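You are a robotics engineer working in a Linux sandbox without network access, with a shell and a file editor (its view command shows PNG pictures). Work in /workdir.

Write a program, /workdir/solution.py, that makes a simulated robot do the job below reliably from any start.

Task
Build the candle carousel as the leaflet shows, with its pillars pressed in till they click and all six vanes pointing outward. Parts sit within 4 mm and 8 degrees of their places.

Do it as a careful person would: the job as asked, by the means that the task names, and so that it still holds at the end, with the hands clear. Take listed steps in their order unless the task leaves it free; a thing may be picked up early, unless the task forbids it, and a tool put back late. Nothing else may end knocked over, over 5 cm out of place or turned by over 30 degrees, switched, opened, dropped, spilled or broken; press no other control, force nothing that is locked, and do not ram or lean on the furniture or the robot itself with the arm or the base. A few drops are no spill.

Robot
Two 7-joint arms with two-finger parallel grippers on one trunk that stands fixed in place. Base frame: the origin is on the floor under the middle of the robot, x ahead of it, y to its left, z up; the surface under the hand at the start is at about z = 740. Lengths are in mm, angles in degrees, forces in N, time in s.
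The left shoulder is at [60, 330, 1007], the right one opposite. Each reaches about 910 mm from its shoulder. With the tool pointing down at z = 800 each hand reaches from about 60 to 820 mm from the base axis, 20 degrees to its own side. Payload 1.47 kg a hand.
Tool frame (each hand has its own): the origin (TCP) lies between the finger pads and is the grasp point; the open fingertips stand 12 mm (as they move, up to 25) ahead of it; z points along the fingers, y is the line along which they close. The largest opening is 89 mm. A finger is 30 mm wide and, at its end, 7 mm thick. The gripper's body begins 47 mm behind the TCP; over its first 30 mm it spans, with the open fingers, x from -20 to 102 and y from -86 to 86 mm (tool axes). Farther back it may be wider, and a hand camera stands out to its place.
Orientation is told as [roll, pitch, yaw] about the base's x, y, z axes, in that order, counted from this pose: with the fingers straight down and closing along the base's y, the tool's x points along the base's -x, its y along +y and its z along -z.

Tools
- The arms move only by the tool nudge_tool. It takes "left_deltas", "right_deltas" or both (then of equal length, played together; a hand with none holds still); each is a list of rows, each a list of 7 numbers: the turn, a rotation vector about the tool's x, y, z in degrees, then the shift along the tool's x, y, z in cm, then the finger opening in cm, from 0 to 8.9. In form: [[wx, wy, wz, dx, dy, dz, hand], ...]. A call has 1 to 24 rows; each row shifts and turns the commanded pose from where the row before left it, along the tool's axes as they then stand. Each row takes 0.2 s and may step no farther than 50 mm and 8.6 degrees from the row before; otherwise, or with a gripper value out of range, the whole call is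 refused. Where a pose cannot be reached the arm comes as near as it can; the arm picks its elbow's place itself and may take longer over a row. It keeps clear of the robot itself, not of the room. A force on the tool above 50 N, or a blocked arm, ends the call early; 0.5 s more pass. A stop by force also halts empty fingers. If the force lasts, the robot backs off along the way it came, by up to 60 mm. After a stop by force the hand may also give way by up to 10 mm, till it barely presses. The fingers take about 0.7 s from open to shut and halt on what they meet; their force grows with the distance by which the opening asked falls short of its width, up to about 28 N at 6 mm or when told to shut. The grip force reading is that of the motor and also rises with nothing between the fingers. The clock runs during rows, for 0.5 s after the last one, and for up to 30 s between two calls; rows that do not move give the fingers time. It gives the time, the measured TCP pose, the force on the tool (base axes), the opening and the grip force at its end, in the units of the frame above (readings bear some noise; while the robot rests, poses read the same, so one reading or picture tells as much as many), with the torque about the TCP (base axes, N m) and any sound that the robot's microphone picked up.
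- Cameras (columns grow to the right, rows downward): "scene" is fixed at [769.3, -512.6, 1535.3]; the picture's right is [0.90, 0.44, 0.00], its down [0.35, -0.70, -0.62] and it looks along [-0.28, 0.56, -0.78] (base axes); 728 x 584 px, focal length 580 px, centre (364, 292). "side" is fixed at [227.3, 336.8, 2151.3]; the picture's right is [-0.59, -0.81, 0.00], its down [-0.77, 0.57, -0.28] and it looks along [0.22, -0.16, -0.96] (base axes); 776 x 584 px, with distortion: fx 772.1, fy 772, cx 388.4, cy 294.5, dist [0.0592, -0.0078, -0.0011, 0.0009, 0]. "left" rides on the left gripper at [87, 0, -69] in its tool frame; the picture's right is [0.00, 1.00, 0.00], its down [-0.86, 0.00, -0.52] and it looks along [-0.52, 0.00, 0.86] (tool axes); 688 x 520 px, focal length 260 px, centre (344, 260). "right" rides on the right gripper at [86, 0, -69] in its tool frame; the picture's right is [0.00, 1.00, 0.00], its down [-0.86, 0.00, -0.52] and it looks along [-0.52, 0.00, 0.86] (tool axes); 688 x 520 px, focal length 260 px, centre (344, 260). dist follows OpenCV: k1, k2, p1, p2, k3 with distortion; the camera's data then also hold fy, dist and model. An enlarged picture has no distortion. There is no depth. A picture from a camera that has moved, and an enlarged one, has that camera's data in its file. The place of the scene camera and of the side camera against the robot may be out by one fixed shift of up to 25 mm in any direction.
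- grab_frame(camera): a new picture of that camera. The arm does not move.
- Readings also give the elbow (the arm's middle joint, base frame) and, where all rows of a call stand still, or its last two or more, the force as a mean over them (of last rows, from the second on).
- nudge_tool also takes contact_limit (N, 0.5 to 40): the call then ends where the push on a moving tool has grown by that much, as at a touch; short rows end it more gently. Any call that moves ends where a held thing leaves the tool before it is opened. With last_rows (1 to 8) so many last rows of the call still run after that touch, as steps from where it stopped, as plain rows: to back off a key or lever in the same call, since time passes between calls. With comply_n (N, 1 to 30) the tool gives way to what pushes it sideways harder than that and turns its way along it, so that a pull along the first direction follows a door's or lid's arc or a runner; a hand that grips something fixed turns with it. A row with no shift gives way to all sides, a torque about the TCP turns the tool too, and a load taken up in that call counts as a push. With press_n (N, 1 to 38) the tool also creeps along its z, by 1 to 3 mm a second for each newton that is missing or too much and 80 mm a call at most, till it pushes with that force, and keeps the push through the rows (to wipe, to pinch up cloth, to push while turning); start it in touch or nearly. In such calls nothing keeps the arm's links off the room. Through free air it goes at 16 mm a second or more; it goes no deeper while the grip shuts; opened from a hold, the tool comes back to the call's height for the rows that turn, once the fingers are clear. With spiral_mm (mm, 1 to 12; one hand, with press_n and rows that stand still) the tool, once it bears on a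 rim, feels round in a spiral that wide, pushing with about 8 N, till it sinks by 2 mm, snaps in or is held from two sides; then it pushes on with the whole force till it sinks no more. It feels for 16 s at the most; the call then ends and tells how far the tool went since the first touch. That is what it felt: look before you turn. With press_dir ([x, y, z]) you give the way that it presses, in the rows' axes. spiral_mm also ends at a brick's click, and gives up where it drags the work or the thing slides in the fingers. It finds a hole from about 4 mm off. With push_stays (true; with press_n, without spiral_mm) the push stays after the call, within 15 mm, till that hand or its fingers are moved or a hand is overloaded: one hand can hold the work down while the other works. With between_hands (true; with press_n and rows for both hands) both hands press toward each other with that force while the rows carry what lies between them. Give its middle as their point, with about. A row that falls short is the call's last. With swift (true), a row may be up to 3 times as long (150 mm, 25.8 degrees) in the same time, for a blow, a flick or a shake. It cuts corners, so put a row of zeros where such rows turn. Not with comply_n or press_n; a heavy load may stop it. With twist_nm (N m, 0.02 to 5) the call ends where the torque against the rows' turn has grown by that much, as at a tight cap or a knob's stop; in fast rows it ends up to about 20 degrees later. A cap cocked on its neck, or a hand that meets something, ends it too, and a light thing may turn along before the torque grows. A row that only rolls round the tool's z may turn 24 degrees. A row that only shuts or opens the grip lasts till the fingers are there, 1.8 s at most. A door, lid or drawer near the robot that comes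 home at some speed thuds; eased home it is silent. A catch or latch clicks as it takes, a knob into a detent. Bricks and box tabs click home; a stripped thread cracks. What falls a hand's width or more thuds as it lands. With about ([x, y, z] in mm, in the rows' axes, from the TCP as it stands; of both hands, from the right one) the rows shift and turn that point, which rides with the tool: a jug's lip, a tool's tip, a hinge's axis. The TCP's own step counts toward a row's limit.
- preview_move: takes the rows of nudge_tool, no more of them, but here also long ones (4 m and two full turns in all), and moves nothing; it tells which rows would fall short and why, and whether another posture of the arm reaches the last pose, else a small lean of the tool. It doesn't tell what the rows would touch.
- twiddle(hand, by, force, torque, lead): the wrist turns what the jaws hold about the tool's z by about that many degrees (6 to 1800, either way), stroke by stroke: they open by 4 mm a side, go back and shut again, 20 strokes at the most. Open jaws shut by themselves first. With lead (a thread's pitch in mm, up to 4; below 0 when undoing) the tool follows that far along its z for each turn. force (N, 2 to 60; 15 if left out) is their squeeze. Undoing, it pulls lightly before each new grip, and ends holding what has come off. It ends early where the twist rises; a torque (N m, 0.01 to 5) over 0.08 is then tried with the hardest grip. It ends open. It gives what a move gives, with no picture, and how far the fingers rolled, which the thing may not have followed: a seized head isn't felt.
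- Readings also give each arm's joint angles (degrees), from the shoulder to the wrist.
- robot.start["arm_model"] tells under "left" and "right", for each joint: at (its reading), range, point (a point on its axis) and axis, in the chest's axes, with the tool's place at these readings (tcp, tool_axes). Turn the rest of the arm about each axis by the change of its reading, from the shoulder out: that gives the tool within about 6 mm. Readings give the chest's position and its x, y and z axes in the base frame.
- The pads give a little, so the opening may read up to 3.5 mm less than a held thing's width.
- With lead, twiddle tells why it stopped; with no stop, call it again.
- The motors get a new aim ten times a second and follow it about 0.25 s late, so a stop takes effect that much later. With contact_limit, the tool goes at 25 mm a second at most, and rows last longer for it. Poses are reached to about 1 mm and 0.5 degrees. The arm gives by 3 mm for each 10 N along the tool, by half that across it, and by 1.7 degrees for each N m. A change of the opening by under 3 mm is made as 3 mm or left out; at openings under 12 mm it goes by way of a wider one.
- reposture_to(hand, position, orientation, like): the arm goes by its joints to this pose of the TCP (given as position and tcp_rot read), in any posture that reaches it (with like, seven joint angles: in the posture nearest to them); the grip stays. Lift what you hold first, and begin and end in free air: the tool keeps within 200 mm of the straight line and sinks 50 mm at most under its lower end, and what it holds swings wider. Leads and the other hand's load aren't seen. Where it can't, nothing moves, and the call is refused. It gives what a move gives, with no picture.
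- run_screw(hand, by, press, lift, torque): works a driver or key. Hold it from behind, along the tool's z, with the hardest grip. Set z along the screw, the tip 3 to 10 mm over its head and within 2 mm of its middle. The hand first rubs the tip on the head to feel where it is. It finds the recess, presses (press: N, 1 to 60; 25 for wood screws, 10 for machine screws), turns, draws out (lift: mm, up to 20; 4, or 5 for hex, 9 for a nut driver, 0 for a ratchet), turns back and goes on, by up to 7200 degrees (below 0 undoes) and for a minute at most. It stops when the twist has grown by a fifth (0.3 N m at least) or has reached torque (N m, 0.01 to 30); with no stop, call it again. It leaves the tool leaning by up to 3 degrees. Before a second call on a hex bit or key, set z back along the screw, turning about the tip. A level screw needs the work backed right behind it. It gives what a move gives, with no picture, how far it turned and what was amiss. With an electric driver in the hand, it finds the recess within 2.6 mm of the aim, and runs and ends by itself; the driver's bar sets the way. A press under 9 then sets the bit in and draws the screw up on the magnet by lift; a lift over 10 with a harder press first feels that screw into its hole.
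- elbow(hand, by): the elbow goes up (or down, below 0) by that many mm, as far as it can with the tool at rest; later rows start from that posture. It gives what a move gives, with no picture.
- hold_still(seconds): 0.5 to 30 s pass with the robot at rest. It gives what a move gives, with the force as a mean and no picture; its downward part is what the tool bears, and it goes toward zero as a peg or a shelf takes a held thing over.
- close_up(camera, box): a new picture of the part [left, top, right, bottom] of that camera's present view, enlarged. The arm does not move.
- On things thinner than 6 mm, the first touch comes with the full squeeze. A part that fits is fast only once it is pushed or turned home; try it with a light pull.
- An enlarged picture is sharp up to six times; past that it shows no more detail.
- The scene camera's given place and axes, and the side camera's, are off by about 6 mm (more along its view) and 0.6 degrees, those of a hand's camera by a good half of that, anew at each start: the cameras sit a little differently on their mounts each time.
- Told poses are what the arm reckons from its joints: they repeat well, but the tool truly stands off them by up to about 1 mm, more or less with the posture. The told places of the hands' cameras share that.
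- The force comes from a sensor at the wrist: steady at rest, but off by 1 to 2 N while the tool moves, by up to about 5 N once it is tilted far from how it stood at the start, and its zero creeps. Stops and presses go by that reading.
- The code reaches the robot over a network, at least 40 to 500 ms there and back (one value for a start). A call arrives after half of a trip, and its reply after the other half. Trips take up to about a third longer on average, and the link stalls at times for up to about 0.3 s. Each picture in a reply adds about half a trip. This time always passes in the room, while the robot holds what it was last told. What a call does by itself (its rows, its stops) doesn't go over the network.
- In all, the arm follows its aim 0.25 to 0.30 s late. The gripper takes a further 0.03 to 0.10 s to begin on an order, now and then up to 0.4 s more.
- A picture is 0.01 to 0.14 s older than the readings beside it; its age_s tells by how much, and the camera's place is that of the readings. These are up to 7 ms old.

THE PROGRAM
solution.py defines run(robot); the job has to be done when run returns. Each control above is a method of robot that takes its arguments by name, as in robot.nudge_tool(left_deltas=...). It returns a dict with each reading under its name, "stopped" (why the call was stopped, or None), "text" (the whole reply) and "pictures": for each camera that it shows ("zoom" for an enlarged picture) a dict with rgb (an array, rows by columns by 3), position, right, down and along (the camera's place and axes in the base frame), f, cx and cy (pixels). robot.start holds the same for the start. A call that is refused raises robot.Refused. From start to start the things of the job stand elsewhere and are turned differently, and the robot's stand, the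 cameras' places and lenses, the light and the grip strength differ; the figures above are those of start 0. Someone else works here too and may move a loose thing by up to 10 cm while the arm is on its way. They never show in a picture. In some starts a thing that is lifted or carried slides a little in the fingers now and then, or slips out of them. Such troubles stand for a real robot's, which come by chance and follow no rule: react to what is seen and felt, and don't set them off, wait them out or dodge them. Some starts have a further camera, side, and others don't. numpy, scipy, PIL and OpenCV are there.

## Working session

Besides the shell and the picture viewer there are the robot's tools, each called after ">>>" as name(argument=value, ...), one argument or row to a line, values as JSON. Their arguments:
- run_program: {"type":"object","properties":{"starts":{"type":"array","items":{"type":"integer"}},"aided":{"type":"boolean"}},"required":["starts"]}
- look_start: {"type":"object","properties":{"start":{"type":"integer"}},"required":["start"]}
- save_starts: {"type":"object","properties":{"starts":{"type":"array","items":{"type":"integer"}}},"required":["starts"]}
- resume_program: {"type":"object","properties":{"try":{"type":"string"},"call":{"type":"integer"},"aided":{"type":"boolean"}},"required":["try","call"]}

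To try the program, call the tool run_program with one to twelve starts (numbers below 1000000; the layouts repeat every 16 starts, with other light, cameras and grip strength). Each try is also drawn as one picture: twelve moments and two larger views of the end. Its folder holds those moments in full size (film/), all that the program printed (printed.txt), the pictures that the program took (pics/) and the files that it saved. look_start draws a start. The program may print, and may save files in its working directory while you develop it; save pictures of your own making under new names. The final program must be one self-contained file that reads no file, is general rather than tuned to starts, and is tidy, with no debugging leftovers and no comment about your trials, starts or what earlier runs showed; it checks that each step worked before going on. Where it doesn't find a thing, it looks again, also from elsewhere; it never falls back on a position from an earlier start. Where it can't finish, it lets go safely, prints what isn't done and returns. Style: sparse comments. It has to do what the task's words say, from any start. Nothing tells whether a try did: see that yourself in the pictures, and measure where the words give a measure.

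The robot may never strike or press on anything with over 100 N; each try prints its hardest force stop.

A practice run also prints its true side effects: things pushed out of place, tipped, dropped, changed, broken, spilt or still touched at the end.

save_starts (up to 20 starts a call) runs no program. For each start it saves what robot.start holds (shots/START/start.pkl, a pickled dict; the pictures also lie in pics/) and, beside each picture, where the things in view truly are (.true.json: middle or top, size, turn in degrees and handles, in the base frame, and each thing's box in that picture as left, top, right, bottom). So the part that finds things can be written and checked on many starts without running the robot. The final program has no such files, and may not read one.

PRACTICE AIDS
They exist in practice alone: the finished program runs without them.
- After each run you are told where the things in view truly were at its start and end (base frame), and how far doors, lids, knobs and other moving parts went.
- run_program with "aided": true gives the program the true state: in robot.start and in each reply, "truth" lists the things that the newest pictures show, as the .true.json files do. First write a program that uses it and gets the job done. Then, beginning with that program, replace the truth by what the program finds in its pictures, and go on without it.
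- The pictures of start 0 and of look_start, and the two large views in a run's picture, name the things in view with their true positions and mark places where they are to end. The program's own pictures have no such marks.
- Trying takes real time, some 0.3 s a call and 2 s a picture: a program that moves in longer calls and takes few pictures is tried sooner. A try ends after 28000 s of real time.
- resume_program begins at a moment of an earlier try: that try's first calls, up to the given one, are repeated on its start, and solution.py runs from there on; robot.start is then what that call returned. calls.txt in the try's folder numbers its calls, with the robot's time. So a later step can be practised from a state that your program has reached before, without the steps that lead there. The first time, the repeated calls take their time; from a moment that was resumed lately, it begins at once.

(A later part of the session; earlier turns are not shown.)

```bash
cd /workdir && cat src/80_grasps.py
```

```text
# ---------------------------------------------------------------- choosing grasps

Grasp = namedtuple("Grasp", "arm tool width cost")
Route = namedtuple("Route", "cost first second meeting seat", defaults=[None] * 4)
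NO_ROUTE = Route(np.inf)
HOVER = 45.0
APPROACH = np.array([0.0, 10, 22, 34, HOVER])


def opening_for(width, letting_go=False):
    return np.maximum(width + (4.5 if letting_go else 9.0), 14.0)


def cheapest(routes):
    return min([NO_ROUTE, *routes], key=lambda route: route.cost)


def round_pinch(width, low, high, anchors, cost=0.0):
    return np.eye(4), width, np.outer(np.linspace(low, high, 12), Z), np.outer(anchors, Z), cost


class Grasps:
    """Tool poses in a shape's frame, a row for each kind and a column for each turn about its axis.

    A pinch is a frame whose y axis the fingers close along, the width there, the points that the pads can touch,
    the points to aim at and an extra cost. In its seat, the shape may be turned by any multiple of `period` columns.
    """

    def __init__(self, shape, *pinches, period=1):
        self.shape, self.period = shape, period
        found = [self.pinched(*pinch) for pinch in pinches]
        tools, self.widths, self.costs = map(np.concatenate, zip(*found))
        self.pinch = np.repeat(np.arange(len(found)), [len(entry[0]) for entry in found])
        _, self.typical, self.attitude = np.unique(tools[:, :3, :3].round(2) + 0, axis=0, return_index=True, return_inverse=True)
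        self.tools = upright(np.zeros(3), np.arange(0, 360, 360 if shape is VANE else 15)) @ tools[:, None]

    def pinched(self, frame, width, patch, anchors, extra):
        shape, end = self.shape, tip(width)
        anchor, slant, flip, depth, side = grid(range(len(anchors)), [*range(0, 360, 15), -7, 7], (0, 180)[:1 + (shape is VANE)],
                                                (2.5, 5, 8, 12, 18), (-11, -7, -3, 0, 3, 7, 11) if width == 12 or shape is TOADSTOOL else (-8, 0, 8)).T
        tools = frame @ pose(turn(Y, slant) @ DOWN @ turn(Z, flip), anchors[anchor.astype(int)]) @ pose(p=np.c_[side, 0 * side, depth - end])
        on_pad = apply(inv(tools) @ frame, patch)
        inner = np.minimum(15.5 - np.abs(on_pad[..., 0]), 20 - np.abs(on_pad[..., 2] - end + 20))
        shares = (inner > 0) / ((inner > 0).sum(1, keepdims=True) + 1e-9)
        centre = np.einsum("nk,nkj->nj", shares, on_pad)
        spread = np.sqrt(np.sum(shares * np.sum((on_pad - centre[:, None]) ** 2, 2), 1))
        cost = extra + 5 * np.exp(-inner.max(1) / 4) + 3 * np.exp(-spread / 1.6) + (centre[:, 0] / 12) ** 2
        cost += (norm(apply(inv(tools), shape.middle) - centre, axis=1) / 70) ** 2
        keep = np.flatnonzero((inner.max(1) > 3) & (spread > 0.9))
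        for opening, back, points, least in [(width + 1.6, 0, shape.sparse, 0.3), (width + 1.6, 0, shape.cloud[::2], 0.3)] + [
                (opening_for(width), back, shape.sparse, 2) for back in APPROACH[1:]]:
            keep = keep[box_distance(gripper_boxes(opening), apply(inv(backed(tools[keep], back)), points)).min(1) > least]
        opening = opening_for(width)
        keep = keep[shape.distance(apply(backed(tools[keep], tip(opening) - end), gripper_points(opening)), 3.0).min(1) > 1.5]
        keep = keep[cost[keep] < cost[keep].min() + 4]
        return tools[keep], np.full(len(keep), width), cost[keep]


@cache
def grasps_of(shape):
    post_points = grid((-5, -2.5, 0, 2.5, 5), [0], np.arange(1.5, 20, 2))
    blade_points = np.array([(x, 0, y * (4 + 0.25 * x)) for x in range(12, 67, 4) for y in (-0.9, -0.45, 0, 0.45, 0.9)])
    pinches = {
        TURNTABLE: [round_pinch(5.0, 70, 144, (85, 110, 130)), round_pinch(14.0, 14, 60, (35, 50), 1)],
        TOADSTOOL: [round_pinch(24.0, 23.8, 29.3, [26]), round_pinch(15.0, 0, 5, [2], 1.5)],
        PILLAR: [round_pinch(16.0, 92, 105, [98]), round_pinch(14.4, 34, 56, [45], 0.7), round_pinch(16.0, 0, 14, [7], 1)],
        PLATE: [round_pinch(24.0, 8, 22, [13, 15])],
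        CANDLE: [round_pinch(13.8, 1, 67, (10, 30, 45, 58))],
        HUB: [round_pinch(18.0, 12, 29, (18, 22))],
        VANE: [(np.eye(4), 12.0, post_points, np.outer((9, 14), Z), 0),
               (BLADE @ upright(np.zeros(3), 90.0), 12.0, apply(inv(BLADE @ upright(np.zeros(3), 90.0)), post_points[:, (1, 0, 2)]), np.outer((9.7, 7.7), Z), 0.5),
               (BLADE @ pose(turn(X, 90.0)), 2.0, blade_points, np.array([(32, 0, 0), (48, 0, 0), (58, 0, 0), (52, 0, 8), (52, 0, -8)]), 1.5)],
    }[shape]
    return Grasps(shape, *pinches, period=6 if shape is PLATE else 1)


def slant_of_view(tools, point):
    return between(point - apply(tools, EYE), -Z)


def strain_of(arm, tools, point, easy_lean=35.0, least=6.0):
    """How awkward tool poses are to reach and to look from; inf where they are out of the question."""
    lean, cost = between(tools[:, :3, 2], -Z), np.full(len(tools), np.inf)
    slant, ok = slant_of_view(tools, point), lean < 2.1 * easy_lean
    if ok.any():
        cost[ok] = arm.kin.best(tools[ok], least)[0]
    for trouble in arm.troubles:
        distance, angle = apart(tools, trouble)
        cost += 6 * np.exp(-(distance / 70) ** 2 - (angle / 35) ** 2)
    return cost + (lean / easy_lean) ** 2 + (np.maximum(slant - 1.6 * easy_lean, 0) / 13) ** 2 + (np.maximum(25 - slant, 0) / 20) ** 2


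def tightness(gap):
    return np.where(gap > 0.3, 8 * np.exp(-np.abs(gap) / 2.6), np.inf)


def crowding_of(arm, tools, opening, things, rise, point):
    """The cost of what stands near the gripper as it comes along its axis and rises with the part, or hides the point."""
    cost, ok = np.zeros(len(tools)), np.arange(len(tools))
    for way, slack in ((tools, 0), (backed(tools, 14), 0), (shifted(tools, rise / 2 * Z), 0), (backed(tools, 32), 1),
                       (backed(tools, HOVER), 3), (shifted(tools, rise * Z), 2)):
        cost[ok] = np.maximum(cost[ok], tightness(arm.world.gaps(way[ok], opening, things, 12.0) - slack))
        ok = ok[np.isfinite(cost[ok])]
        if not len(ok):
            return cost
    way = np.concatenate([tools[ok], backed(tools[ok], HOVER), shifted(tools[ok], rise * Z)])
    gap = arm.link_gaps(way, things, arm.other.home)
    cost[ok] += (np.where(gap > 12, 2 * np.exp(-np.abs(gap) / 20), np.inf) + 0.15 * arm.kin.best(way)[0]).reshape(3, -1).sum(0)
    eyes, shares = apply(tools[ok], EYE)[:, None] + rise * Z, np.linspace(0.05, 0.8, 24)
    sight = arm.world.distance(eyes + (point + rise / 2 * Z - eyes) * shares[:, None], things, 12.0) / shares
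    cost[ok] += 3 * ramp(sight.min(1), 14, 2)
    return cost


class Costs:
    """What each grasp costs an arm to take a part where it is, or to leave it at a seat.

    The costs are estimates from the fingertips alone, till they are settled.
    """

    def __init__(self, arm, part, seat=None, rise=25.0, phantoms=()):
        self.arm, self.rise, self.grasps = arm, rise, grasps_of(part.shape)
        at, grasps = part.pose if seat is None else seat, self.grasps
        self.things = [t for t in (*arm.world.standing(part), *phantoms) if norm(t.middle - at[:3, 3]) < t.shape.radius + 700]
        self.tools, self.openings = at @ grasps.tools, opening_for(grasps.widths, seat is not None)
        typical = self.tools[grasps.typical]
        self.middle = apply(at, part.shape.middle)
        self.values = 0.8 + strain_of(arm, typical.reshape(-1, 4, 4), self.middle, least=-15).reshape(typical.shape[:2])[grasps.attitude]
        near = [t for t in self.things if norm(t.middle - self.middle) < t.shape.radius + part.shape.radius + 30]
        for opening in np.unique(self.openings):
            ok = np.isfinite(self.values) & (self.openings == opening)[:, None]
            tips = grid((-15.4, 15.4), (-opening / 2 - 7, -opening / 2, opening / 2, opening / 2 + 7), [tip(opening)])
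            self.values[ok] += tightness(arm.world.distance(apply(self.tools[ok], tips), near, 12.0).min(1, initial=12))
        self.known = np.isinf(self.values)

    def settle(self, rows, columns):
        rows, columns = np.unique(np.array([rows, columns], int), axis=1)
        for opening in np.unique(self.openings[rows]):
            new = ~self.known[rows, columns] & (self.openings[rows] == opening)
            at = rows[new], columns[new]
            if new.any():
                self.values[at] = strain_of(self.arm, self.tools[at], self.middle) + crowding_of(self.arm, self.tools[at], opening, self.things, self.rise, self.middle)
                self.known[at] = True

    def twins(self):
        """For each grasp, the column of the cheapest one that seats the part in the same way."""
        rows, period = len(self.values), self.grasps.period
        best = self.values.reshape(rows, -1, period).argmin(1) * period + np.arange(period)
        return np.tile(best, self.values.shape[1] // period)

    def usable(self, most, rounds=4):
        """For each pinch, a spread of grasps that are known to be free."""
        grasps, rng, found = self.grasps, np.random.default_rng(0), []
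        for pinch in np.unique(grasps.pinch):
            rows = np.flatnonzero(grasps.pinch == pinch)
            for _ in range(rounds):
                columns = self.values[rows].argmin(1)
                total = grasps.costs[rows] + self.values[rows, columns] + 4 * rng.random(len(rows))
                some = np.argsort(np.where(self.known[rows, columns], np.inf, total))[:2 * most]
                self.settle(rows[some], columns[some])
            values = np.where(self.known, self.values, np.inf)[rows]
            total, attitude = grasps.costs[rows] + values.min(1), grasps.attitude[rows]
            crowd = ((attitude[:, None] == attitude) & (total[:, None] > total)).sum(1)
            found += [Grasp(self.arm, grasps.tools[rows[i], values[i].argmin()], grasps.widths[rows[i]], total[i])
                      for i in np.argsort(total + 0.7 * crowd)[:most] if np.isfinite(total[i])]
        return found


def direct(pick, place, limit):
    """The cheapest grasp with which one hand both takes the part and seats it."""
    grasps = pick.grasps
    for rounds in range(100):
        twins = place.twins()
        total = grasps.costs[:, None] + pick.values + np.take_along_axis(place.values, twins, 1)
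        doubt = 0.04 * rounds * (~pick.known + 1.0 * ~np.take_along_axis(place.known, twins, 1))
        rows, columns = np.unravel_index(np.argsort(total + doubt, axis=None)[:60], total.shape)
        i, k = rows[0], columns[0]
        if total[i, k] >= limit:
            break
        if pick.known[i, k] and place.known[i, twins[i, k]]:
            return Route(total[i, k], Grasp(pick.arm, grasps.tools[i, k], grasps.widths[i], total[i, k]))
        pick.settle(rows, columns)
        free = np.isfinite(pick.values[rows, columns])
        place.settle(rows[free], twins[rows, columns][free])
    return NO_ROUTE


def hands_gap(mine, my_opening, theirs, their_opening, dense=False):
    return box_distance(gripper_boxes(my_opening), apply(inv(mine) @ theirs, gripper_points(their_opening, dense))).min(-1)


def clear_of_each_other(one, two):
    """The least gap between two grippers on one part, as each opens and draws back."""
    gaps = []
    for a, b in ((one, two), (two, one)):
        way = backed(a.tool, APPROACH)
        for opening, tools in ((opening_for(a.width), way), (a.width, way[:1])):
            gaps += [*hands_gap(tools, opening, b.tool, b.width, True), *hands_gap(b.tool, b.width, tools, opening, True)]
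    return min(gaps)


def meeting(shape, giver, taker, world):
    """The cost of the best pose in the air for passing the part, and that pose."""
    turns = pose(Rotation.random(1500, random_state=0).as_matrix())
    turns = turns @ pose(p=-shape.middle)
    gives, takes = (turns @ grasp.tool for grasp in (giver, taker))
    lean = sum((between(t[:, :3, 2], -Z) / 50) ** 2 - 2 * t[:, 1, 2] * -np.sign(g.arm.home[1, 3]) for t, g in ((gives, giver), (takes, taker)))
    turns = turns[np.argsort(lean)[:70]]
    spots = grid(max(world.low[0] + 110, 400) + np.array([0, 90]), (-150, 0, 150), world.table + np.array([130, 210, 290]))
    risk = (spots[:, 2] - world.table) / 120 + 2 * (norm((spots - world.all(BASE)[0].middle)[:, :2], axis=1) < 150)
    poses, things = shifted(turns[None], spots[:, None]).reshape(-1, 4, 4), world.standing()
    cost = np.repeat(risk, len(turns)) + sum(strain_of(g.arm, poses @ g.tool, apply(poses, shape.middle), 55.0) for g in (giver, taker))
    for i in np.argsort(cost)[:min(60, np.isfinite(cost).sum())]:
        ways = [backed(poses[i] @ g.tool, np.array([0.0, 110])) for g in (giver, taker)]
        if all(np.isfinite(g.arm.kin.best(way)[0]).all() and world.gaps(way, 35.0, things).min() > 20
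               and g.arm.link_gaps(way, things, other[0], True).min() > 5 for g, way, other in zip((giver, taker), ways, ways[::-1])):
            return cost[i], poses[i]
    return np.inf, None


def handover(givers, place, world):
    """The cheapest way for the other hand to take the part over and seat it."""
    grasps, best = place.grasps, NO_ROUTE
    turns = upright(np.zeros(3), np.arange(0, grasps.tools.shape[1], max(grasps.period, 3)) * 15.0)
    takers = [grasp._replace(tool=twist @ grasp.tool) for grasp in place.usable(30) for twist in turns]
    pairs = []
    for giver in givers:
        for width in np.unique(grasps.widths):
            some = [t for t in takers if t.width == width and t.tool[:3, 2] @ giver.tool[:3, 2] < 0.05]
            if some:
                tools = np.array([t.tool for t in some])
                gaps = np.minimum(hands_gap(giver.tool, giver.width, tools, opening_for(width)), hands_gap(tools, opening_for(width), giver.tool, giver.width))
                pairs += [(giver.cost + t.cost + (between(t.tool[:3, 2], giver.tool[:3, 2]) / 75) ** 2 + 9 * np.exp(-gap / 4), giver, t)
                          for t, gap in zip(some, gaps) if gap > 4]
    tried = []
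    for _, giver, taker in sorted(pairs, key=lambda pair: pair[0])[:300]:
        relation = inv(giver.tool) @ taker.tool
        if len(tried) < (4 if best.first else 14) and all(apart(relation, other)[1] > 25 for other in tried):
            gap = clear_of_each_other(giver, taker)
            if gap > 3:
                tried.append(relation)
                cost, at = meeting(grasps.shape, giver, taker, world)
                best = cheapest([best, Route(5 + giver.cost + taker.cost + 0.5 * cost + 9 * np.exp(-gap / 4), giver, taker, at)])
    return best


def seating(arm, parent, seats):
    """The cheapest of the seats for the part as it is held, turned about its axis as its shape allows."""
    shape = arm.held.shape
    twists = upright(np.zeros(3), np.arange(0, 360, {VANE: 360, PLATE: 90}.get(shape, 7.5)))
    options = (np.array(seats)[:, None] @ twists).reshape(-1, 4, 4)
    tools, middles = parent.pose @ options @ inv(arm.hold), apply(parent.pose @ options, shape.middle)
    cost, opening = strain_of(arm, tools, middles), opening_for(arm.grasp.width, True)
    for some in np.split(np.arange(len(tools)), len(seats)):
        ok = some[np.isfinite(cost[some])]
        if len(ok):
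            cost[ok] += crowding_of(arm, tools[ok], opening, arm.world.standing(), STEP_OF[shape].depth + 14, middles[ok[0]])
    return Route(cost.min(), seat=options[cost.argmin()])


def pressing(arms, part, top):
    """The arm and the tool pose that best put shut fingertips on the top of a part."""
    tools = tool_pose([[*top, *polar(lean, a)[:2], yaw] for lean in (0, 8, 15) for a in range(0, 360, 45 if lean else 360) for yaw in range(0, 360, 20)])
    tools, options = backed(tools, tip(0)), []
    for arm in arms:
        distance, angle = apart(tools, arm.tool)
        cost = strain_of(arm, tools, top) + (between(tools[:, :3, 2], -Z) / 9) ** 2 + distance / 200 + angle / 90
        some = np.argsort(cost)[:25]
        cost = cost[some] + crowding_of(arm, tools[some], 2.0, arm.world.standing(part), 25.0, top)
        options.append((cost.min(), arm, tools[some[cost.argmin()]]))
    cost, arm, tool = min(options, key=lambda option: option[0])
    if np.isinf(cost):
        raise Setback("no way to press on the %s" % part.shape.name)
    return arm, tool


def resting_place(arm):
    """A pose for the held part on a free patch of the table or a board, best lying with its top toward the shoulder."""
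    world, shape = arm.world, arm.held.shape
    twists = upright(np.zeros(3), np.arange(0, 360, 360 if shape is VANE else 5))
    rests = (np.array(shape.lying)[:, None] @ twists).reshape(-1, 4, 4)
    as_held = pose(arm.held.pose[:3, :3])
    rests = np.r_[rests[np.argsort(between((rests @ inv(arm.hold))[:, :3, 2], -Z))[:3]], [shifted(as_held, -apply(as_held, shape.corners)[:, 2].min() * Z)]]
    rests = shifted(rests, -apply(rests, shape.middle) * (1, 1, 0))
    spots = grid(np.arange(world.low[0], 850, 25), np.arange(world.low[1], world.high[1], 25), [0])
    rings = spots[:, None] + polar(shape.radius + 15, np.arange(0, 360, 30.0))
    floor = world.relief()(rings)
    spots[:, 2] = floor.max(1)
    level = (np.ptp(floor, axis=1) < 1) & np.all((rings[..., :2] > world.low + 25) & (rings[..., :2] < world.high), (1, 2))
    room = np.min([norm((spots - t.middle)[:, :2], axis=1) - t.shape.radius for t in world.standing() if t.shape is not BOARD], 0) - shape.radius
    awkward = np.where(level & (room > 5), 4 * np.exp(-np.abs(room) / 50) + (norm(spots - (450, 0.4 * arm.kin.shoulder[1], world.table), axis=1) / 250) ** 2, np.inf)
    spot, yaw, rest = grid(np.argsort(awkward)[:20], range(0, 360, 20), range(len(rests))).astype(int).T
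    poses = upright(spots[spot], yaw) @ rests[rest]
    tools, middles = poses @ inv(arm.hold), apply(poses, shape.middle)
    cost = awkward[spot] + strain_of(arm, tools, middles) + 8 * (rest == len(rests) - 1) + 2 * (1 - np.sum(poses[:, :3, 2] * unit(arm.kin.shoulder - middles), 1))
    for i in np.argsort(cost)[:min(150, np.isfinite(cost).sum())]:
        if crowding_of(arm, tools[i, None], opening_for(arm.grasp.width, True), world.standing(), 35.0, middles[i])[0] < 12:
            return poses[i]
    raise Setback("no place to set the %s down" % shape.name)
```

```bash
cd /workdir && cat src/88_eyes.py; cat dev/setdown.py; cat dev/rec.py
```

```text
# ---------------------------------------------------------------- keeping the picture of the table up to date

class Eyes:
    def __init__(self, arms, world):
        self.arms, self.world, self.base, self.height, self.ready = arms, world, None, None, False
        self.cameras = {arm: Camera(arm) for arm in arms}

    def snap(self, arm, *things, border=10.0):
        return self.cameras[arm].snap(np.concatenate([apply(t.pose, t.shape.sparse) for t in things]), border)

    def views(self, point, distance, radius, count, arm=None, varied=False):
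        """Pictures of a place from several sides, by default with the hand on that side."""
        pictures = []
        for hand in [arm] if arm else sorted(self.arms, key=lambda a: norm(a.kin.shoulder - point)):
            if hand.held or hand.other.held:
                continue
            hand.other.park()
            for i in range(count):
                try:
                    self.cameras[hand].go_to_view(point, distance + 90 * varied * (i % 2), pictures, varied)
                except Setback:
                    continue
                pictures.append(self.cameras[hand].snap(point + polar(radius, np.arange(0, 360, 30.0))))
            if len(pictures) >= min(2, count):
                break
        return pictures

    def overview(self, shift):
        world, pictures = self.world, []
        for arm, side in zip(self.arms, (1, -1)):
            arm.travel(tool_pose([400 + shift, 200 * side, 1080 + shift, 0, -10, 10 * side]))
            arm.fingers(WIDE_OPEN)
            pictures.append(self.cameras[arm].whole())
        world.low, world.high = Plan(pictures, world.table).bounds()
        world.things = [t for t in world.things if self.ready and t.shape not in (BOARD, LEAFLET)]
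        plan = Plan(pictures, world.table + BOARD_TOP)
        for shape in (BASE, BOARD, BOARD, LEAFLET)[self.ready:]:
            thing = (Plan(pictures, world.table) if shape is LEAFLET else plan).place(shape, world)
            if thing.quality > (1.3 if shape is BASE else 0.4):
                world.things.append(thing)
        if not world.all(BASE):
            raise Setback("the base was not seen")
        self.base = world.all(BASE)[0]
        return pictures

    def survey(self, shift):
        """Finds the base, the boards, the leaflet and the loose parts; the first time it also calibrates the cameras."""
        world = self.world
        wide, close, areas = self.overview(shift), [], []
        boards = sorted(world.all(BOARD), key=lambda board: -board.middle[1])
        world.things += [Thing(CLUTTER, board.pose) for board in boards]
        try:
            for arm, own, board in zip(self.arms, wide, boards + [None] * 2):
                if not self.ready:
                    close += self.views(self.base.pose[:3, 3], 230, 120, 5, arm, varied=True)
                if board:
                    areas.append((board.middle, [own] + self.views(board.middle, 430, 235, 3)))
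        finally:
            world.things = [t for t in world.things if t.parent or t.shape in (BASE, BOARD, LEAFLET)]
        if not self.ready:
            calibrate(self.base, close)
            self.height, self.ready = self.base.pose[2, 3], True
        everything = [picture for _, pictures in areas for picture in pictures]
        world.low, world.high = Plan(wide + everything, world.table).bounds()
        for thing in world.all(BOARD, LEAFLET):
            fit([thing], everything, world, (10, 10, 0.1), (0.01, 0.01, 4), 10)
        for picture in everything:
            register(picture, world.all(BASE, BOARD), world)
        self.find_parts(areas)

    def find_parts(self, areas):
        """Takes the clear finds first, so that a doubtful one cannot claim what belongs to another part."""
        for least in (0.7, 0.5):
            for shape in (PLATE, TURNTABLE, HUB, CANDLE, TOADSTOOL, PILLAR, VANE):
                for centre, pictures in areas[::-1] if shape in (PILLAR, VANE) else areas:
                    if self.lacking(shape):
                        Search(shape, pictures, self.world).find(self.lacking(shape), centre[:2], 320, least)

    def lacking(self, shape):
        return len(STEP_OF[shape].seats) - len(self.world.all(shape))

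    def hunt(self, shape, near=None):
        """Looks for lacking parts round the place where one was last seen or, without that, all over the table."""
        world = self.world
        if near is None:
            spots = grid(world.low[0] + np.array([140, 400]), np.linspace(world.low[1] + 170, world.high[1] - 150, 4), [world.table])
            looks = [(spot, 430, 240, 3) for spot in sorted(spots, key=lambda spot: norm(spot - self.base.middle))]
        else:
            looks = [(np.r_[near[:2], world.table + BOARD_TOP], *size) for size in ((330, 160, 2), (430, 240, 3))]
        for spot, *size in looks:
            pictures = self.views(spot, *size) if self.lacking(shape) else []
            for picture in pictures:
                register(picture, world.all(BASE, BOARD), world)
            if pictures:
                Search(shape, pictures, world).find(self.lacking(shape), spot[:2], 260, 0.6)

    def fixtures(self):
        """The base and what sits on it, without the rotors' loads."""
        return [t for t in self.world.family(self.base) if t is self.base or t.parent is self.base]

    def follow_carousel(self, pictures):
        """Brings the base and all that sits on it into line with the pictures; says whether they were found there."""
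        world, base = self.world, self.base
        base.pose = upright((*base.pose[:2, 3], self.height), heading(base.pose[:3, 0]))
        rotors = [t for t in world.all(TURNTABLE) + world.all(HUB) if t.parent]
        for rotor in rotors:
            rotor.seat = upright(STEP_OF[rotor.shape].seats[0][:3, 3], heading(rotor.seat[:3, 0]))
        world.arrange(base)
        before = base.pose
        quality = refit(self.fixtures(), pictures, world, (1.5, 1.5, 0.6), (0.15, 0.15, 1.0), base.pose, 0.55, 4)
        debug("carousel", quality, (inv(before) @ base.pose)[:3, 3], rotvec((inv(before) @ base.pose)[:3, :3]))
        if quality < 0.35:
            base.pose = before
        world.arrange(base)
        for rotor in [t for t in rotors if t.shape is HUB or not any(p.parent for p in world.all(PLATE))] if quality >= 0.35 else ():
            before = rotor.pose #D
            align_rotor(rotor, pictures, world)
            world.arrange(rotor)
            fit_rotor(rotor, pictures, world)
            debug(rotor.shape.name, 1, (inv(before) @ rotor.pose)[:3, 3], rotvec((inv(before) @ rotor.pose)[:3, :3]))
            rotor.seat = inv(base.pose) @ rotor.pose
            world.arrange(rotor)
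        return quality >= 0.35

    def find_carousel(self, arm):
        """Looks for the base afresh from high above where it stood."""
        world, base, camera = self.world, self.base, self.cameras[arm]
        pictures = []
        for _ in range(2):
            camera.go_to_view(base.pose[:3, 3], 430, pictures)
            pictures.append(camera.snap(base.middle + polar(230, np.arange(0, 360, 30.0))))
        things, world.things = world.things, world.all(BOARD)
        found = Plan(pictures, self.height).place(BASE, world)
        world.things = things
        if found.quality > 1:
            base.pose = upright((*found.pose[:2, 3], self.height), heading(base.pose[:3, 0]))
            world.arrange(base)
            align_holes(base, pictures, world, 9)
            world.arrange(base)
            refit(world.family(base), pictures, world, (4, 4, 0.3), (0.05, 0.05, 10), base.pose)
        if not self.follow_carousel(pictures):
            raise Setback("the base was not found again")

    def expect_carousel(self, arm, pictures):
        if not self.follow_carousel(pictures):
            self.find_carousel(arm)
            raise Setback("the base has been moved")

    def follow_held(self, arm, pictures, most=np.inf):
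        """Measures how the part lies in the fingers, where it may have slid down or swung.

        Says whether it was seen, with its foot no more than `most` from where it was expected.
        """
        part, start = arm.held, arm.tool @ arm.hold
        down = turn(arm.tool[:3, 1], angle_about(arm.tool[:3, 1], arm.tool[:3, 2], -Z))
        frame = pose(down @ arm.tool[:3, :3], apply(arm.tool, (tip(arm.width) - 8) * Z))
        shift, tilt = np.array([0.8, 0.35, 1.2]), np.array([0.7, 2.0, 1.0])

        def tried(at, doubt, wider=1.0):
            part.pose = at
            return fit([part], pictures, self.world, shift * wider, tilt * wider, 2 * wider, frame) - doubt, part.pose

        found = [tried(start, 0, len(pictures))]
        for slid, swung in grid(range(0, 33, 4), (0, 8, -8, 17, -17, 28, -28) if len(pictures) > 1 else [0])[1:]:
            if max(quality for quality, _ in found) < 0.85:
                found.append(tried(frame @ pose(turn(Y, swung), slid * Z) @ inv(frame) @ start, 0.05, len(pictures)))
        quality, at = max(found, key=lambda entry: entry[0])
        if len(pictures) > 1:
            quality, at = tried(at, 0)
        change = inv(frame) @ at @ inv(start) @ frame #D
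        part.pose = at #D
        debug("held", quality, change[:3, 3], rotvec(change[:3, :3]), len(pictures))
        seen = quality > 0.45 and norm(apply(at - start, part.shape.foot)) < most
        if seen:
            arm.hold = inv(arm.tool) @ at
        part.pose = arm.tool @ arm.hold
        return seen

    def side_view(self, arm, before):
        """A picture, if one can be had, that the other hand takes of a held part and of what lies under it."""
        helper, part = arm.other, arm.held
        try:
            self.cameras[helper].go_to_view(apply(part.pose, part.shape.foot), 280, before, slants=(44, 62))
            pictures = [self.snap(helper, part, self.base)]
            register(pictures[0], self.fixtures(), self.world)
        except Setback:
            pictures = []
        helper.park()
        return pictures

    def measure(self, part, pictures):
        """How well a part is seen near its seat, its pose there, and whether that is within bounds."""
        seat = part.pose
        quality = refit([part], pictures, self.world, (0.6, 0.6, 2.5), (2.5, 2.5, 2.5), seat, 0.6, 5)
        found, part.pose = part.pose, seat
        off = inv(seat) @ found
        debug("check", quality, off[:3, 3], rotvec(off[:3, :3]))
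        return quality, found, norm(off[:2, 3]) < 3.0 and off[2, 3] < 2.8 and between(off[:3, 2], Z) < 6.5

    def confirm(self, parts, pictures):
        """Makes sure that parts sit in their seats, with a closer look at any that seems not to."""
        self.follow_carousel(pictures)
        for part in parts:
            quality, found, within = self.measure(part, pictures)
            closer = [] if quality > 0.52 and within else self.views(part.middle, 260, 110, 2)
            if closer:
                self.expect_carousel(closer[0].arm, closer)
                quality, found, within = self.measure(part, closer)
                if quality < 0.42:
                    raise Missing(part, "a %s is not in its place" % part.shape.name)
                if not within:
                    part.parent, part.pose = None, found
                    raise Setback("a %s does not sit well" % part.shape.name)


# practice only: sets some parts down on the table after picking them, so that they have to be found and taken again
QUOTA = {TURNTABLE: 1, PILLAR: 2, CANDLE: 2, HUB: 1, PLATE: 1}
_deliver = Job.deliver
def _d(self, step, planned):
    arm = next(arm for arm in self.arms if arm.held)
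    part = arm.held
    if QUOTA.get(step.shape) and not getattr(self, "just", None) is step.shape:
        QUOTA[step.shape] -= 1
        self.just = step.shape
        self.set_down(arm)
        raise Missing(part, "TEST set down " + step.shape.name)
    _deliver(self, step, planned)
    self.just = None
Job.deliver = _d


import pickle, time, traceback
np.set_printoptions(suppress=True, precision=1, linewidth=200)
SHOTS, LINES, JOB, LOG = [], [], [], []
_init = Picture.__init__
def _rec(self, shot, arm):
    _init(self, shot, arm)
    self.n = len(SHOTS)
    SHOTS.append(dict(shot={k: v for k, v in shot.items() if k != "rgb"}, side=arm.side, tool=arm.tool, width=arm.width, tag="", other=(arm.other.tool, arm.other.width), before=state(), lens=arm.lens, tint=arm.tint))
Picture.__init__ = _rec
def state():
    if not JOB: return None
    th = JOB[0].world.things
    return [(t.shape.name, t.pose, th.index(t.parent) if t.parent in th else None, t.seat, t.hand and t.hand.side) for t in th]
def debug(*a):
    clock = next((e[2]["clock"] for e in LOG[::-1] if "clock" in e[2]), 0)
    LINES.append("%6.1f c%d p%d " % (clock, len(LOG), len(SHOTS) - 1) + " ".join("%.2f" % x if isinstance(x, (float, np.floating)) else str(x) for x in a))
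    if SHOTS and a[0] in ("pick", "held", "check", "take", "carousel", "turntable", "hub") or SHOTS and "after" not in SHOTS[-1]: SHOTS[-1]["after"] = state()
_print = print
def print(*a):
    debug("!!", *a); _print(LINES[-1])

class Log:
    def __init__(s, robot):
        s.r, s.start, s.Refused = robot, robot.start, robot.Refused
    def __getattr__(s, n):
        f = getattr(s.r, n)
        def g(**kw):
            r = f(**kw)
            LOG.append((n, kw, {k: v for k, v in r.items() if k not in ("pictures", "truth") and (k != "text" or n == "preview_move")}, r.get("truth") if r.get("pictures") else None))
            if r.get("heard"): debug("heard", r["heard"])
            if r.get("stopped") and "as was asked" not in r["stopped"]: debug("STOP", r["stopped"][:90])
            return r
        return g
_jinit = Job.__init__
def _job(self, robot):
    _jinit(self, robot); JOB.append(self)
Job.__init__ = _job
_note = Job.note
def _n(self, trouble):
    if not isinstance(trouble, Setback): print("EXC", traceback.format_exc()[-900:])
    _note(self, trouble)
Job.note = _n
main = run
def run(robot):
    try: main(Log(robot))
    except Exception: _print(traceback.format_exc()[-1200:])
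    finally:
        _print("cpu %.0f pics %d mem %d" % (time.process_time(), len(SHOTS), __import__("resource").getrusage(0).ru_maxrss // 1024))
        open("debug.txt", "w").write("\n".join(LINES) + "\n")
        w = JOB[0].world
        pickle.dump(dict(shots=SHOTS, log=LOG, end=state(), bounds=(w.low, w.high), lens={a.side: a.lens for a in JOB[0].arms}, start={k: v for k, v in robot.start.items() if k != "pictures"}), open("rec.pkl", "wb"))
```

```bash
cd /workdir && cat dev/rv.py; sed -n '/525.1/,/760/p' runs/021_start42/debug.txt | head -80
```

```text
"""Replay helper for job runs: R=Run(13,10); p=R.pic(22); w=R.world(22,'after')"""
import pickle,glob,sys,time,os
sys.path.insert(0,'/workdir/dev')
from sol import *
import sol
from dv import hcat,vcat
from data import draw, rect
np.set_printoptions(suppress=True,precision=2,linewidth=170)
SH={s.name:s for s in (BASE,TURNTABLE,TOADSTOOL,PILLAR,PLATE,CANDLE,HUB,VANE,BOARD,LEAFLET,CLUTTER)}
class Run:
    def __init__(s,n,start):
        s.d='/workdir/runs/%03d_start%d'%(n,start); s.R=pickle.load(open(s.d+'/rec.pkl','rb'))
        class Rb: Refused=KeyError; start=s.R['start']
        s.job=Job(Rb); s.w=s.job.world; s.w.low,s.w.high=s.R['bounds']; s.arms={a.side:a for a in s.job.arms}
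        s.files=sorted((f for f in glob.glob(s.d+'/pics/*.png') if not f.split('/')[-1].startswith('000')),key=lambda f:int(f.split('/')[-1].split('_')[0]))
        for k,a in s.arms.items(): a.lens=s.R['lens'][k]
        s.log=s.R['log']
    def pic(s,i):
        e=s.R['shots'][i]; a=s.arms[e['side']]; a.tool,a.width=e['tool'],e['width']; a.other.tool,a.other.width=e['other']
        a.tint=next(x['tint'] for x in s.R['shots'][::-1] if x['side']==a.side)
        p=Picture(dict(e['shot'],rgb=cv2.imread(s.files[i])[...,::-1].copy()),a); p.entry=e; return p
    def world(s,i,when='after'):
        st=s.R['end'] if i is None else s.R['shots'][i].get(when) or s.R['shots'][i]['before']
        th=[Thing(SH[n],p) for n,p,*_ in st]
        for a in s.arms.values(): a.held=None
        for t,(n,p,par,seat,hand) in zip(th,st):
            t.parent=None if par is None else th[par]; t.seat=seat; t.hand=hand and s.arms[hand]
            if hand and i is not None:
                a=t.hand; a.held=t; e=s.R['shots'][i]; a.hold=inv(e['tool'] if e['side']==hand else e['other'][0])@p
        s.w.things=th; s.job.eyes.base=s.w.all(BASE)[0]; s.job.eyes.height=s.job.eyes.base.pose[2,3]; return s.w
    def show(s,i,k=1,when='after',box=None,plain=False):
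        p=s.pic(i); w=s.world(i,when)
        im=draw(p,[] if plain else [t for t in w.things if t.shape is not LEAFLET],w,k,box(w) if callable(box) else box)
        cv2.putText(im,str(i),(4,16),0,.5,(0,255,255),1); return im
def held(w,m=25): 
    t=next(t for t in w.things if t.hand); v=apply(t.pose,t.shape.sparse); return np.r_[v,v-m*Z]
if __name__=='__main__':
    r=Run(int(sys.argv[1]),int(sys.argv[2])); ims=[r.show(int(a.rstrip('pb')),1,'before' if 'b' in a else 'after',plain='p' in a) for a in sys.argv[3:]]
    cv2.imwrite('/workdir/v/a.png',vcat([hcat(ims[i:i+2]) for i in range(0,len(ims),2)]))
 525.1 c271 p44 !! Setback: TEST set down pillar
 537.2 c282 p46 PLAN pillar right 1.39 16.00 [ 722. -154.  847.    1.   -5.   58.] False
 547.5 c287 p47 pick pillar 0.67 [0.7 8.8 0.1] [ 3.2  2.6 -0.1]
 552.1 c288 p47 close False 0.38
 553.5 c289 p47 width 15.10 [-0.6  0.7  0.6]
 555.6 c290 p47 seating right 0.53
 567.7 c296 p48 carousel 0.79 [-0.   0.2  1.1] [ 0.  -0.1 -0. ]
 567.7 c296 p48 rotor turntable 0.60 [-0.4 -0.  -0.1] [-0. -0.  0.] 1
 567.7 c296 p48 turntable 1 [-0.4 -0.  -0.1] [-0. -0.  0.]
 567.7 c296 p48 held 0.65 [0.1 0.1 0.4] [-0.2 -1.2  0. ] 1
 571.5 c299 p49 carousel 0.80 [-0.3  0.1  1.2] [ 0.1 -0.1 -0. ]
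 571.5 c299 p49 rotor turntable 0.50 [-0.5  0.1 -0.1] [-0. -0.  0.] 7
 571.5 c299 p49 turntable 1 [-0.5  0.1 -0.1] [-0. -0.  0.]
 571.5 c299 p49 held 0.68 [ 0.1 -0.2  0.4] [-0.  0. -0.] 1
 579.6 c302 p49 down 0 True 0.84 [-0.7  1.1  0.6] [0. 0. 0.] [ -0.3  -0.2 -11.2]
 583.9 c306 p50 carousel 0.56 [0.2 0.  0.8] [ 0.1 -0.1 -0.1]
 583.9 c306 p50 rotor turntable 0.53 [-0.3  0.3 -0.1] [-0.3 -0.1 -0.1] 7
 583.9 c306 p50 turntable 1 [-0.3  0.3 -0.1] [-0.3 -0.1 -0.1]
 583.9 c306 p50 check 0.26 [ 1.8 -0.2  6.7] [-0.6  3.6  0.3]
 601.0 c318 p52 carousel 0.59 [-0.2 -0.3  0. ] [ 0.1 -0.1  0.1]
 601.0 c318 p52 rotor turntable 0.70 [-0.   0.1 -0.4] [-0.  -0.1  0.3] 1
 601.0 c318 p52 turntable 1 [-0.   0.1 -0.4] [-0.  -0.1  0.3]
 601.0 c318 p52 check 0.07 [ 0.   0.  -0.3] [-0.2  0.2 -0. ]
 601.0 c318 p52 !! Setback: a pillar is not in its place
 610.2 c326 p54 PLAN pillar left 13.92 16.00 [459. -47. 791.  29.  -5.  76.] False
 620.1 c330 p55 pick pillar 0.77 [-0.  -0.6  0.4] [ 0.5 -0.1  0. ]
 624.4 c331 p55 close False 0.55
 625.6 c332 p55 width 15.70 [ 0.7  1.  -0.6]
 627.7 c333 p55 seating left 4.04
 637.8 c339 p56 carousel 0.84 [0.3 0.  0.7] [-0.1  0.  -0. ]
 637.8 c339 p56 rotor turntable 0.83 [-0.5 -0.  -0.1] [-0.3  0.3 -0.1] 1
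 637.8 c339 p56 turntable 1 [-0.5 -0.  -0.1] [-0.3  0.3 -0.1]
 637.8 c339 p56 held 0.76 [ 0.4  0.3 -0.2] [-0.6  0.   0.3] 1
 645.4 c342 p56 short right [-138.  -39.  148.   69.   45.   94.  -10.] [ 562.   -1.  969.   22.   21. -160.] [ 560.   -1.  964.   21.   21. -160.]
 657.3 c350 p57 held 0.83 [ 0.   0.  -0.1] [0.  0.  0.2] 2
 670.8 c354 p57 down 0 True 1.54 [ 0.7  0.5 -0.2] [0. 0. 0.] [  0.6   0.7 -10.5]
 673.3 c355 p57 on 1.70 [ 1.6 -0.1  0.6]
 677.8 c359 p58 carousel 0.87 [-0.3  0.2  0.5] [-0.1  0.  -0.2]
 677.8 c359 p58 rotor turntable 0.85 [-0.6 -0.2 -0.2] [-0.3  0.4 -0.1] 1
 677.8 c359 p58 turntable 1 [-0.6 -0.2 -0.2] [-0.3  0.4 -0.1]
 677.8 c359 p58 check 0.89 [-0.   0.1  0.3] [-0.2  0.2 -0. ]
 677.8 c359 p58 PLAN pillar right 1.30 16.00 [ 567. -354.  862.    0.    0.   41.] False
 696.1 c367 p59 pick pillar 0.92 [1.1 0.1 0.1] [-0.2  0.   0.4]
 700.5 c368 p59 close False 0.09
 701.6 c369 p59 width 15.70 [-1.2  0.4  0.7]
 703.7 c370 p59 seating right 0.48
 711.5 c374 p60 carousel 0.87 [0.2 0.4 1.2] [ 0.  -0.2  0.2]
 711.5 c374 p60 rotor turntable 0.75 [ 0.2  0.3 -0.2] [ 0.1 -0.2  0.1] 1
 711.5 c374 p60 turntable 1 [ 0.2  0.3 -0.2] [ 0.1 -0.2  0.1]
 711.5 c374 p60 held 0.80 [-0.  -0.2 -0.2] [-0.1 -0.1 -0. ] 1
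 715.3 c377 p61 carousel 0.83 [-0.1  0.2  1.5] [-0.  -0.1  0.1]
 715.3 c377 p61 rotor turntable 0.74 [ 0.1  0.2 -0.2] [ 0.1 -0.1 -0.2] 1
 715.3 c377 p61 turntable 1 [ 0.1  0.2 -0.2] [ 0.1 -0.1 -0.2]
 715.3 c377 p61 held 0.82 [ 0.1 -0.1 -0.1] [ 0. -0. -0.] 1
 723.4 c380 p61 down 0 True 0.18 [-1.3  0.3  2.3] [0. 0. 0.] [  0.3  -0.4 -11.8]
 727.6 c384 p62 carousel 0.87 [-0.  -0.1  1.5] [ 0.1 -0.1 -0.1]
 727.6 c384 p62 rotor turntable 0.68 [ 0.1  0.3 -0.2] [ 0.1 -0.1 -0.1] 1
 727.6 c384 p62 turntable 1 [ 0.1  0.3 -0.2] [ 0.1 -0.1 -0.1]
 727.6 c384 p62 check 0.93 [-0.   0.1  0.2] [-0.1  0.1  0.3]
 727.6 c384 p62 PLAN pillar right 1.30 16.00 [ 569. -296.  863.   -0.   -0. -152.] False
 733.6 c388 p63 pick pillar 0.93 [-0.2 -0.5  0. ] [ 0.1 -0.2  0.6]
 738.7 c389 p63 close False 1.07
 740.0 c390 p63 width 15.70 [-1.2  0.2  0.1]
 742.2 c391 p63 seating right 0.48
 747.1 c395 p64 carousel 0.86 [ 0.6 -0.2  1.5] [ 0.1  0.  -0. ]
 747.1 c395 p64 rotor turntable 0.78 [-0.3  0.4 -0.2] [ 0.3  0.2 -0. ] 1
 747.1 c395 p64 turntable 1 [-0.3  0.4 -0.2] [ 0.3  0.2 -0. ]
 747.1 c395 p64 held 0.80 [-0.1 -0.1 -0.4] [ 0.1 -0.1 -0. ] 1
 751.0 c398 p65 carousel 0.86 [ 0.1 -0.1  1.4] [0.1 0.  0. ]
 751.0 c398 p65 rotor turntable 0.73 [-0.4  0.3 -0.2] [ 0.1  0.3 -0. ] 1
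 751.0 c398 p65 turntable 1 [-0.4  0.3 -0.2] [ 0.1  0.3 -0. ]
 751.0 c398 p65 held 0.81 [-0.  -0.  -0.2] [ 0.1 -0.2 -0. ] 1
 759.1 c401 p65 down 0 True 0.77 [-1.1  0.1  0.9] [0. 0. 0.] [  0.    0.1 -11.2]
 763.4 c405 p66 carousel 0.85 [-0.2  0.3  1.6] [ 0.2 -0.   0. ]
 763.4 c405 p66 rotor turntable 0.72 [-0.3  0.3 -0.2] [0.3 0.  0.1] 1
 763.4 c405 p66 turntable 1 [-0.3  0.3 -0.2] [0.3 0.  0.1]
 763.4 c405 p66 check 0.89 [ 0.1 -0.1  0.2] [-0.1 -0.1  0.2]
 768.9 c410 p67 carousel 0.83 [-0.2 -0.2  1.4] [ 0.2 -0.1  0.1]
 768.9 c410 p67 rotor turntable 0.68 [ 0.1  0.3 -0.1] [-0.1 -0.3 -0.1] 1
 768.9 c410 p67 turntable 1 [ 0.1  0.3 -0.1] [-0.1 -0.3 -0.1]
```

```bash
cd /workdir/dev && python3 rv.py 21 42 47 49 50p 52p 55 55p && cat ../src/75_search.py
```

```text
# ---------------------------------------------------------------- searching pictures for things

class Plan:
    """The pictures' colours as seen from above, laid on a level plane."""
    STEP = 4

    def __init__(self, pictures, height):
        self.points = grid(np.arange(100, 1400, self.STEP), np.arange(-900, 950, self.STEP), [height]).reshape(1300 // self.STEP, -1, 3)
        total, weight = 0, 1e-9
        for picture in pictures:
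            uv, depth = picture.project(self.points), (self.points - picture.camera[:3, 3]) @ picture.camera[:3, 2]
            clear = np.float32(1 - picture.fingers)
            share = np.all((uv > 0) & (uv < picture.size - 1), 2) * (depth > 50) * sample(clear, uv) * picture.f / norm(self.points - picture.camera[:3, 3], axis=2)
            total, weight = total + share * picture.likeness(np.array([TABLE, WOOD, PAPER])[:, None, None], uv), weight + share
        self.table, self.wood, self.paper = np.float32(total / weight)

    def bounds(self):
        _, labels, boxes, _ = cv2.connectedComponentsWithStats(cv2.morphologyEx(np.uint8(self.table > 0.4), cv2.MORPH_OPEN, np.ones((7, 7))))
        green = self.points[(labels > 0) & (boxes[labels, 4] > 1200)][:, :2]
        if not len(green):
            raise Setback("the table was not seen")
        return np.percentile(green, 0.2, axis=0), np.percentile(green, 99.8, axis=0)

    def place(self, shape, world):
        """The base, a board or the leaflet, where its outline best parts its colour from the table's."""
        cells = grid(*[np.arange(-64, 65) * self.STEP] * 2, [shape.middle[2] - 8]).reshape(129, 129, 3)
        free = np.all((self.points[..., :2] > world.low + 80) & (self.points[..., :2] < world.high - 100), 2)
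        for thing in world.all(BASE, BOARD) if shape is not LEAFLET else ():
            free &= norm((self.points - thing.middle)[..., :2], axis=2) > 215
        best = Thing(shape, None)
        for yaw in [0] if shape is BASE else np.arange(-45.0, 45, 3):
            local = cells @ turn(Z, yaw)
            out, edge = shape.pieces[0].outside(local), True
            if shape is LEAFLET:
                out, edge = np.maximum(-local[..., 0], np.abs(local[..., 1]) - 215), local[..., 0] < 25
            inside, rim, ring = (np.float32(mask / mask.sum()) for mask in (edge & (out < 0), edge & (out < 0) & (out > -7), edge & (out > 3) & (out < 20)))
            score = cv2.filter2D(self.paper if shape is LEAFLET else self.wood, -1, inside * (shape is not BOARD) + 0.3 * rim - 0.5 * ring)
            score = free * (score + cv2.filter2D(self.table, -1, ring - 0.5 * rim - 2 * inside))
            if score.max() > best.quality:
                at = self.points.reshape(-1, 3)[score.argmax()]
                best.pose, best.quality = upright((*at[:2], world.table + BASE_TOP * (shape is BASE)), yaw), score.max()
        return best


class Search:
    """Weighs poses of a shape by how much unexplained colour of the right kind they cover."""

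    def __init__(self, shape, pictures, world):
        self.shape, self.pictures, self.world = shape, pictures, world
        self.relief, self.rng = world.relief(), np.random.default_rng(1)
        self.evidence = [self.weigh(picture) for picture in pictures]
        for thing in world.things:
            if thing.shape not in (BASE, BOARD, LEAFLET):
                self.explain(thing)

    def weigh(self, picture):
        maps, world = 2 * np.float32(picture.colour_maps()) - 1, self.world
        maps[WOOD] *= 0.3
        if PALE in self.shape.colours:
            light = picture.tones() @ np.float32([0, -2, 1])
            for slab in world.all(BASE, BOARD):
                area = cv2.dilate(picture.cover(hulls([slab])[:1]), np.ones((3, 3))) > 0
                plain = area & (maps[WOOD] > 0)
                size = 2 * int(80 * picture.f / norm(slab.middle - picture.camera[:3, 3])) + 1
                for _ in range(3):
                    mean = cv2.blur(light * plain, (size, size)) / (cv2.blur(np.float32(plain), (size, size)) + 1e-6)
                    plain &= light < mean + 0.09
                paler = np.where(light > mean - 0.15, 2 * ramp(light - mean, 0.06, 0.2) - 1, -0.3)
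                # The shadows of what stands on the base make the rest of it seem pale.
                maps[PALE][area] = np.minimum(maps[PALE], paler)[area] * (0.3 if world.family(slab)[1:] else 1)
        ground = picture.ground(world.table)
        maps[BROWN:] *= np.all((ground > world.low + 4) & (ground < world.high - 4), 2)
        maps = np.maximum(maps, maps[np.unique(self.shape.colours)].max(0) - 1)
        maps *= 1 - (picture.fingers | picture.cover(hulls(world.all(LEAFLET))))
        maps[:, [0, -1]] = maps[:, :, [0, -1]] = 0
        return maps

    def explain(self, thing):
        for picture, maps in zip(self.pictures, self.evidence):
            covered = cv2.dilate(picture.cover(hulls([thing])), np.ones((5, 5))) > 0
            maps[:, covered] = -0.15

    def read(self, i, colours, points):
        uv = np.rint(self.pictures[i].project(points)).clip(0, self.pictures[i].size - 1).astype(int)
        return self.evidence[i][colours, uv[..., 1], uv[..., 0]]

    def score(self, poses, count):
        """The area in square mm that speaks for each pose, less what speaks against it."""
        if len(poses) * count > 400000:
            return np.concatenate([self.score(half, count) for half in np.array_split(poses, 2)])
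        skin, colours = self.shape.skin[:count], self.shape.colours[:count]
        points, total = apply(poses, skin[:, 0]), 0
        shown = points[..., 2] > self.relief(points) - 1
        for i, picture in enumerate(self.pictures):
            facing = unit(apply(inv(poses), picture.camera[:3, 3]) - self.shape.middle) @ skin[:, 1].T
            total = total + np.sum(np.maximum(facing, 0) * shown * self.read(i, colours, points), 1)
        return total * self.shape.area / len(skin) / len(self.pictures)

    def guesses(self, centre, radius):
        shape, world, step = self.shape, self.world, max(3.5, self.shape.radius / 12)
        cells = grid(*(np.arange(max(c - radius, a - 10), min(c + radius, b + 10), step) for c, a, b in zip(centre, world.low, world.high)), [0])
        floor, poses = self.relief(cells), [np.zeros((0, 4, 4))]
        for rest in shape.rests:
            keys = cells + np.outer(floor + apply(rest, shape.key)[2], Z)
            around = keys + polar(np.ptp(shape.pieces[0].vertices[:, 1]) * 0.3 * (shape is not VANE), CUP_ANGLES)[:, None]
            votes = np.mean([self.read(i, shape.pieces[0].colour, around).clip(0, 1).mean(0) ** 0.3 for i in range(len(self.pictures))], 0) * 2 - 1
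            best = np.argsort(-votes)[:min(2500, np.sum(votes > -0.3))]
            period = 360 if abs(rest[2, 2]) < 0.99 or shape.order == 1 else 360 / shape.order if shape is PLATE else 1
            for yaw in np.arange(-period / 2, period / 2, 12.0):
                r = turn(Z, yaw) @ rest[:3, :3]
                poses.append(pose(r, keys[best] - r @ shape.key))
        poses = np.concatenate(poses)
        for count, keep in ((24, 12000), (100, 2500)):
            poses = poses[np.argsort(-self.score(poses, count))[:keep]] if len(poses) > keep else poses
        return poses

    def polish(self, at, shift, tilt, rounds):
        """Climbs to the best pose nearby by random steps."""
        best = at[None]
        for size in 0.72 ** np.arange(rounds):
            tries = best[self.rng.integers(len(best), size=20 * rounds)]
            steps, centres = self.rng.normal(size=(2, len(tries), 3)) * size, apply(tries, self.shape.middle)
            tries = np.concatenate([best, pose(spin(steps[0] * tilt), centres + steps[1] * shift) @ pose(p=-centres) @ tries])
            best = tries[np.argsort(-self.score(tries, 260))[:5]]
        return best[0]

    def refine(self, at):
        """The thing as it would rest there, unless a pose free of the surface suits the pictures clearly better."""
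        shape, step, found = self.shape, max(3.0, self.shape.radius / 15), []
        for free, bonus, enough in ((np.array([0.06, 0.06, 1]), 0.07, 0.9), (np.ones(3), 0, 0.75), (np.full(3, 2.5), -0.03, 0)):
            thing, shift = Thing(shape, at), step * np.array([1, 1, max(free[0], 0.15)])
            thing.pose = self.polish(at, shift * (1, 1, min(free[0], 1.5)), 9 * free * min(1, 50 / shape.radius), 6 if free[0] <= 1 else 10)
            if shape is not PLATE:
                align_holes(thing, self.pictures, self.world, 3.0)
            thing.quality = fit([thing], self.pictures, self.world, shift, 7 * free, step) + bonus
            corners = apply(thing.pose, shape.sparse)
            # Only a part that stands upright can reach down into a hole.
            if thing.pose[2, 2] < 0.9:
                thing.quality -= 0.05 * max(self.relief(corners).min() - corners[:, 2].min() - 3, 0) + (not shape.may_lie(thing.pose))
            found.append(thing)
            if max(t.quality for t in found) > enough:
                break
        return max(found, key=lambda t: t.quality)

    def identify(self, poses, most):
        """The best thing that comes of a cluster of guesses, the likeliest first; `most` is the score of that one."""
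        shape, tried = self.shape, []
        probes = apply(poses, shape.middle + shape.radius * 0.7 * np.array([Z, -Z, X] if shape.order == 1 else [Z, -Z]))
        left = np.ones(len(poses), bool)

        def merit(thing):
            return thing.quality + 0.3 * self.score(thing.pose[None], 400)[0] / most + 0.15 * (thing.pose[2, 2] > -0.7)

        while left.any() and len(tried) < (7 if shape.order == 1 else 4) and not any(t.quality > 0.88 and t.pose[2, 2] > -0.5 for t in tried):
            tried.append(self.refine(poses[left.argmax()]))
            left &= norm(probes - probes[left.argmax()], axis=2).max(1) > 0.35 * shape.radius
        best = max(tried, key=merit)
        if best.pose[2, 2] < 0.98 and shape.may_lie(best.pose @ shape.turned_over):
            best = max(best, self.refine(best.pose @ shape.turned_over), key=merit)
        return best

    def find(self, count, centre, radius, least):
        poses, found, misses = self.guesses(centre, radius), [], 0
        while len(found) < count and len(poses) and misses < 4:
            scores = self.score(poses, 200)
            poses, scores = poses[np.argsort(-scores)], np.sort(scores)[::-1]
            if scores[0] < 0.025 * self.shape.area:
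                break
            middles = apply(poses, self.shape.middle)
            near = norm(middles - middles[0], axis=1) < max(14, 0.45 * self.shape.radius)
            best = self.identify(poses[near & (scores > 0.45 * scores[0])], scores[0])
            if best.quality > least and self.score(best.pose[None], 400)[0] > 0.5 * scores[0]:
                found.append(best)
                self.world.things.append(best)
                self.explain(best)
            else:
                misses += 1
            poses = poses[~near]
        return found
```

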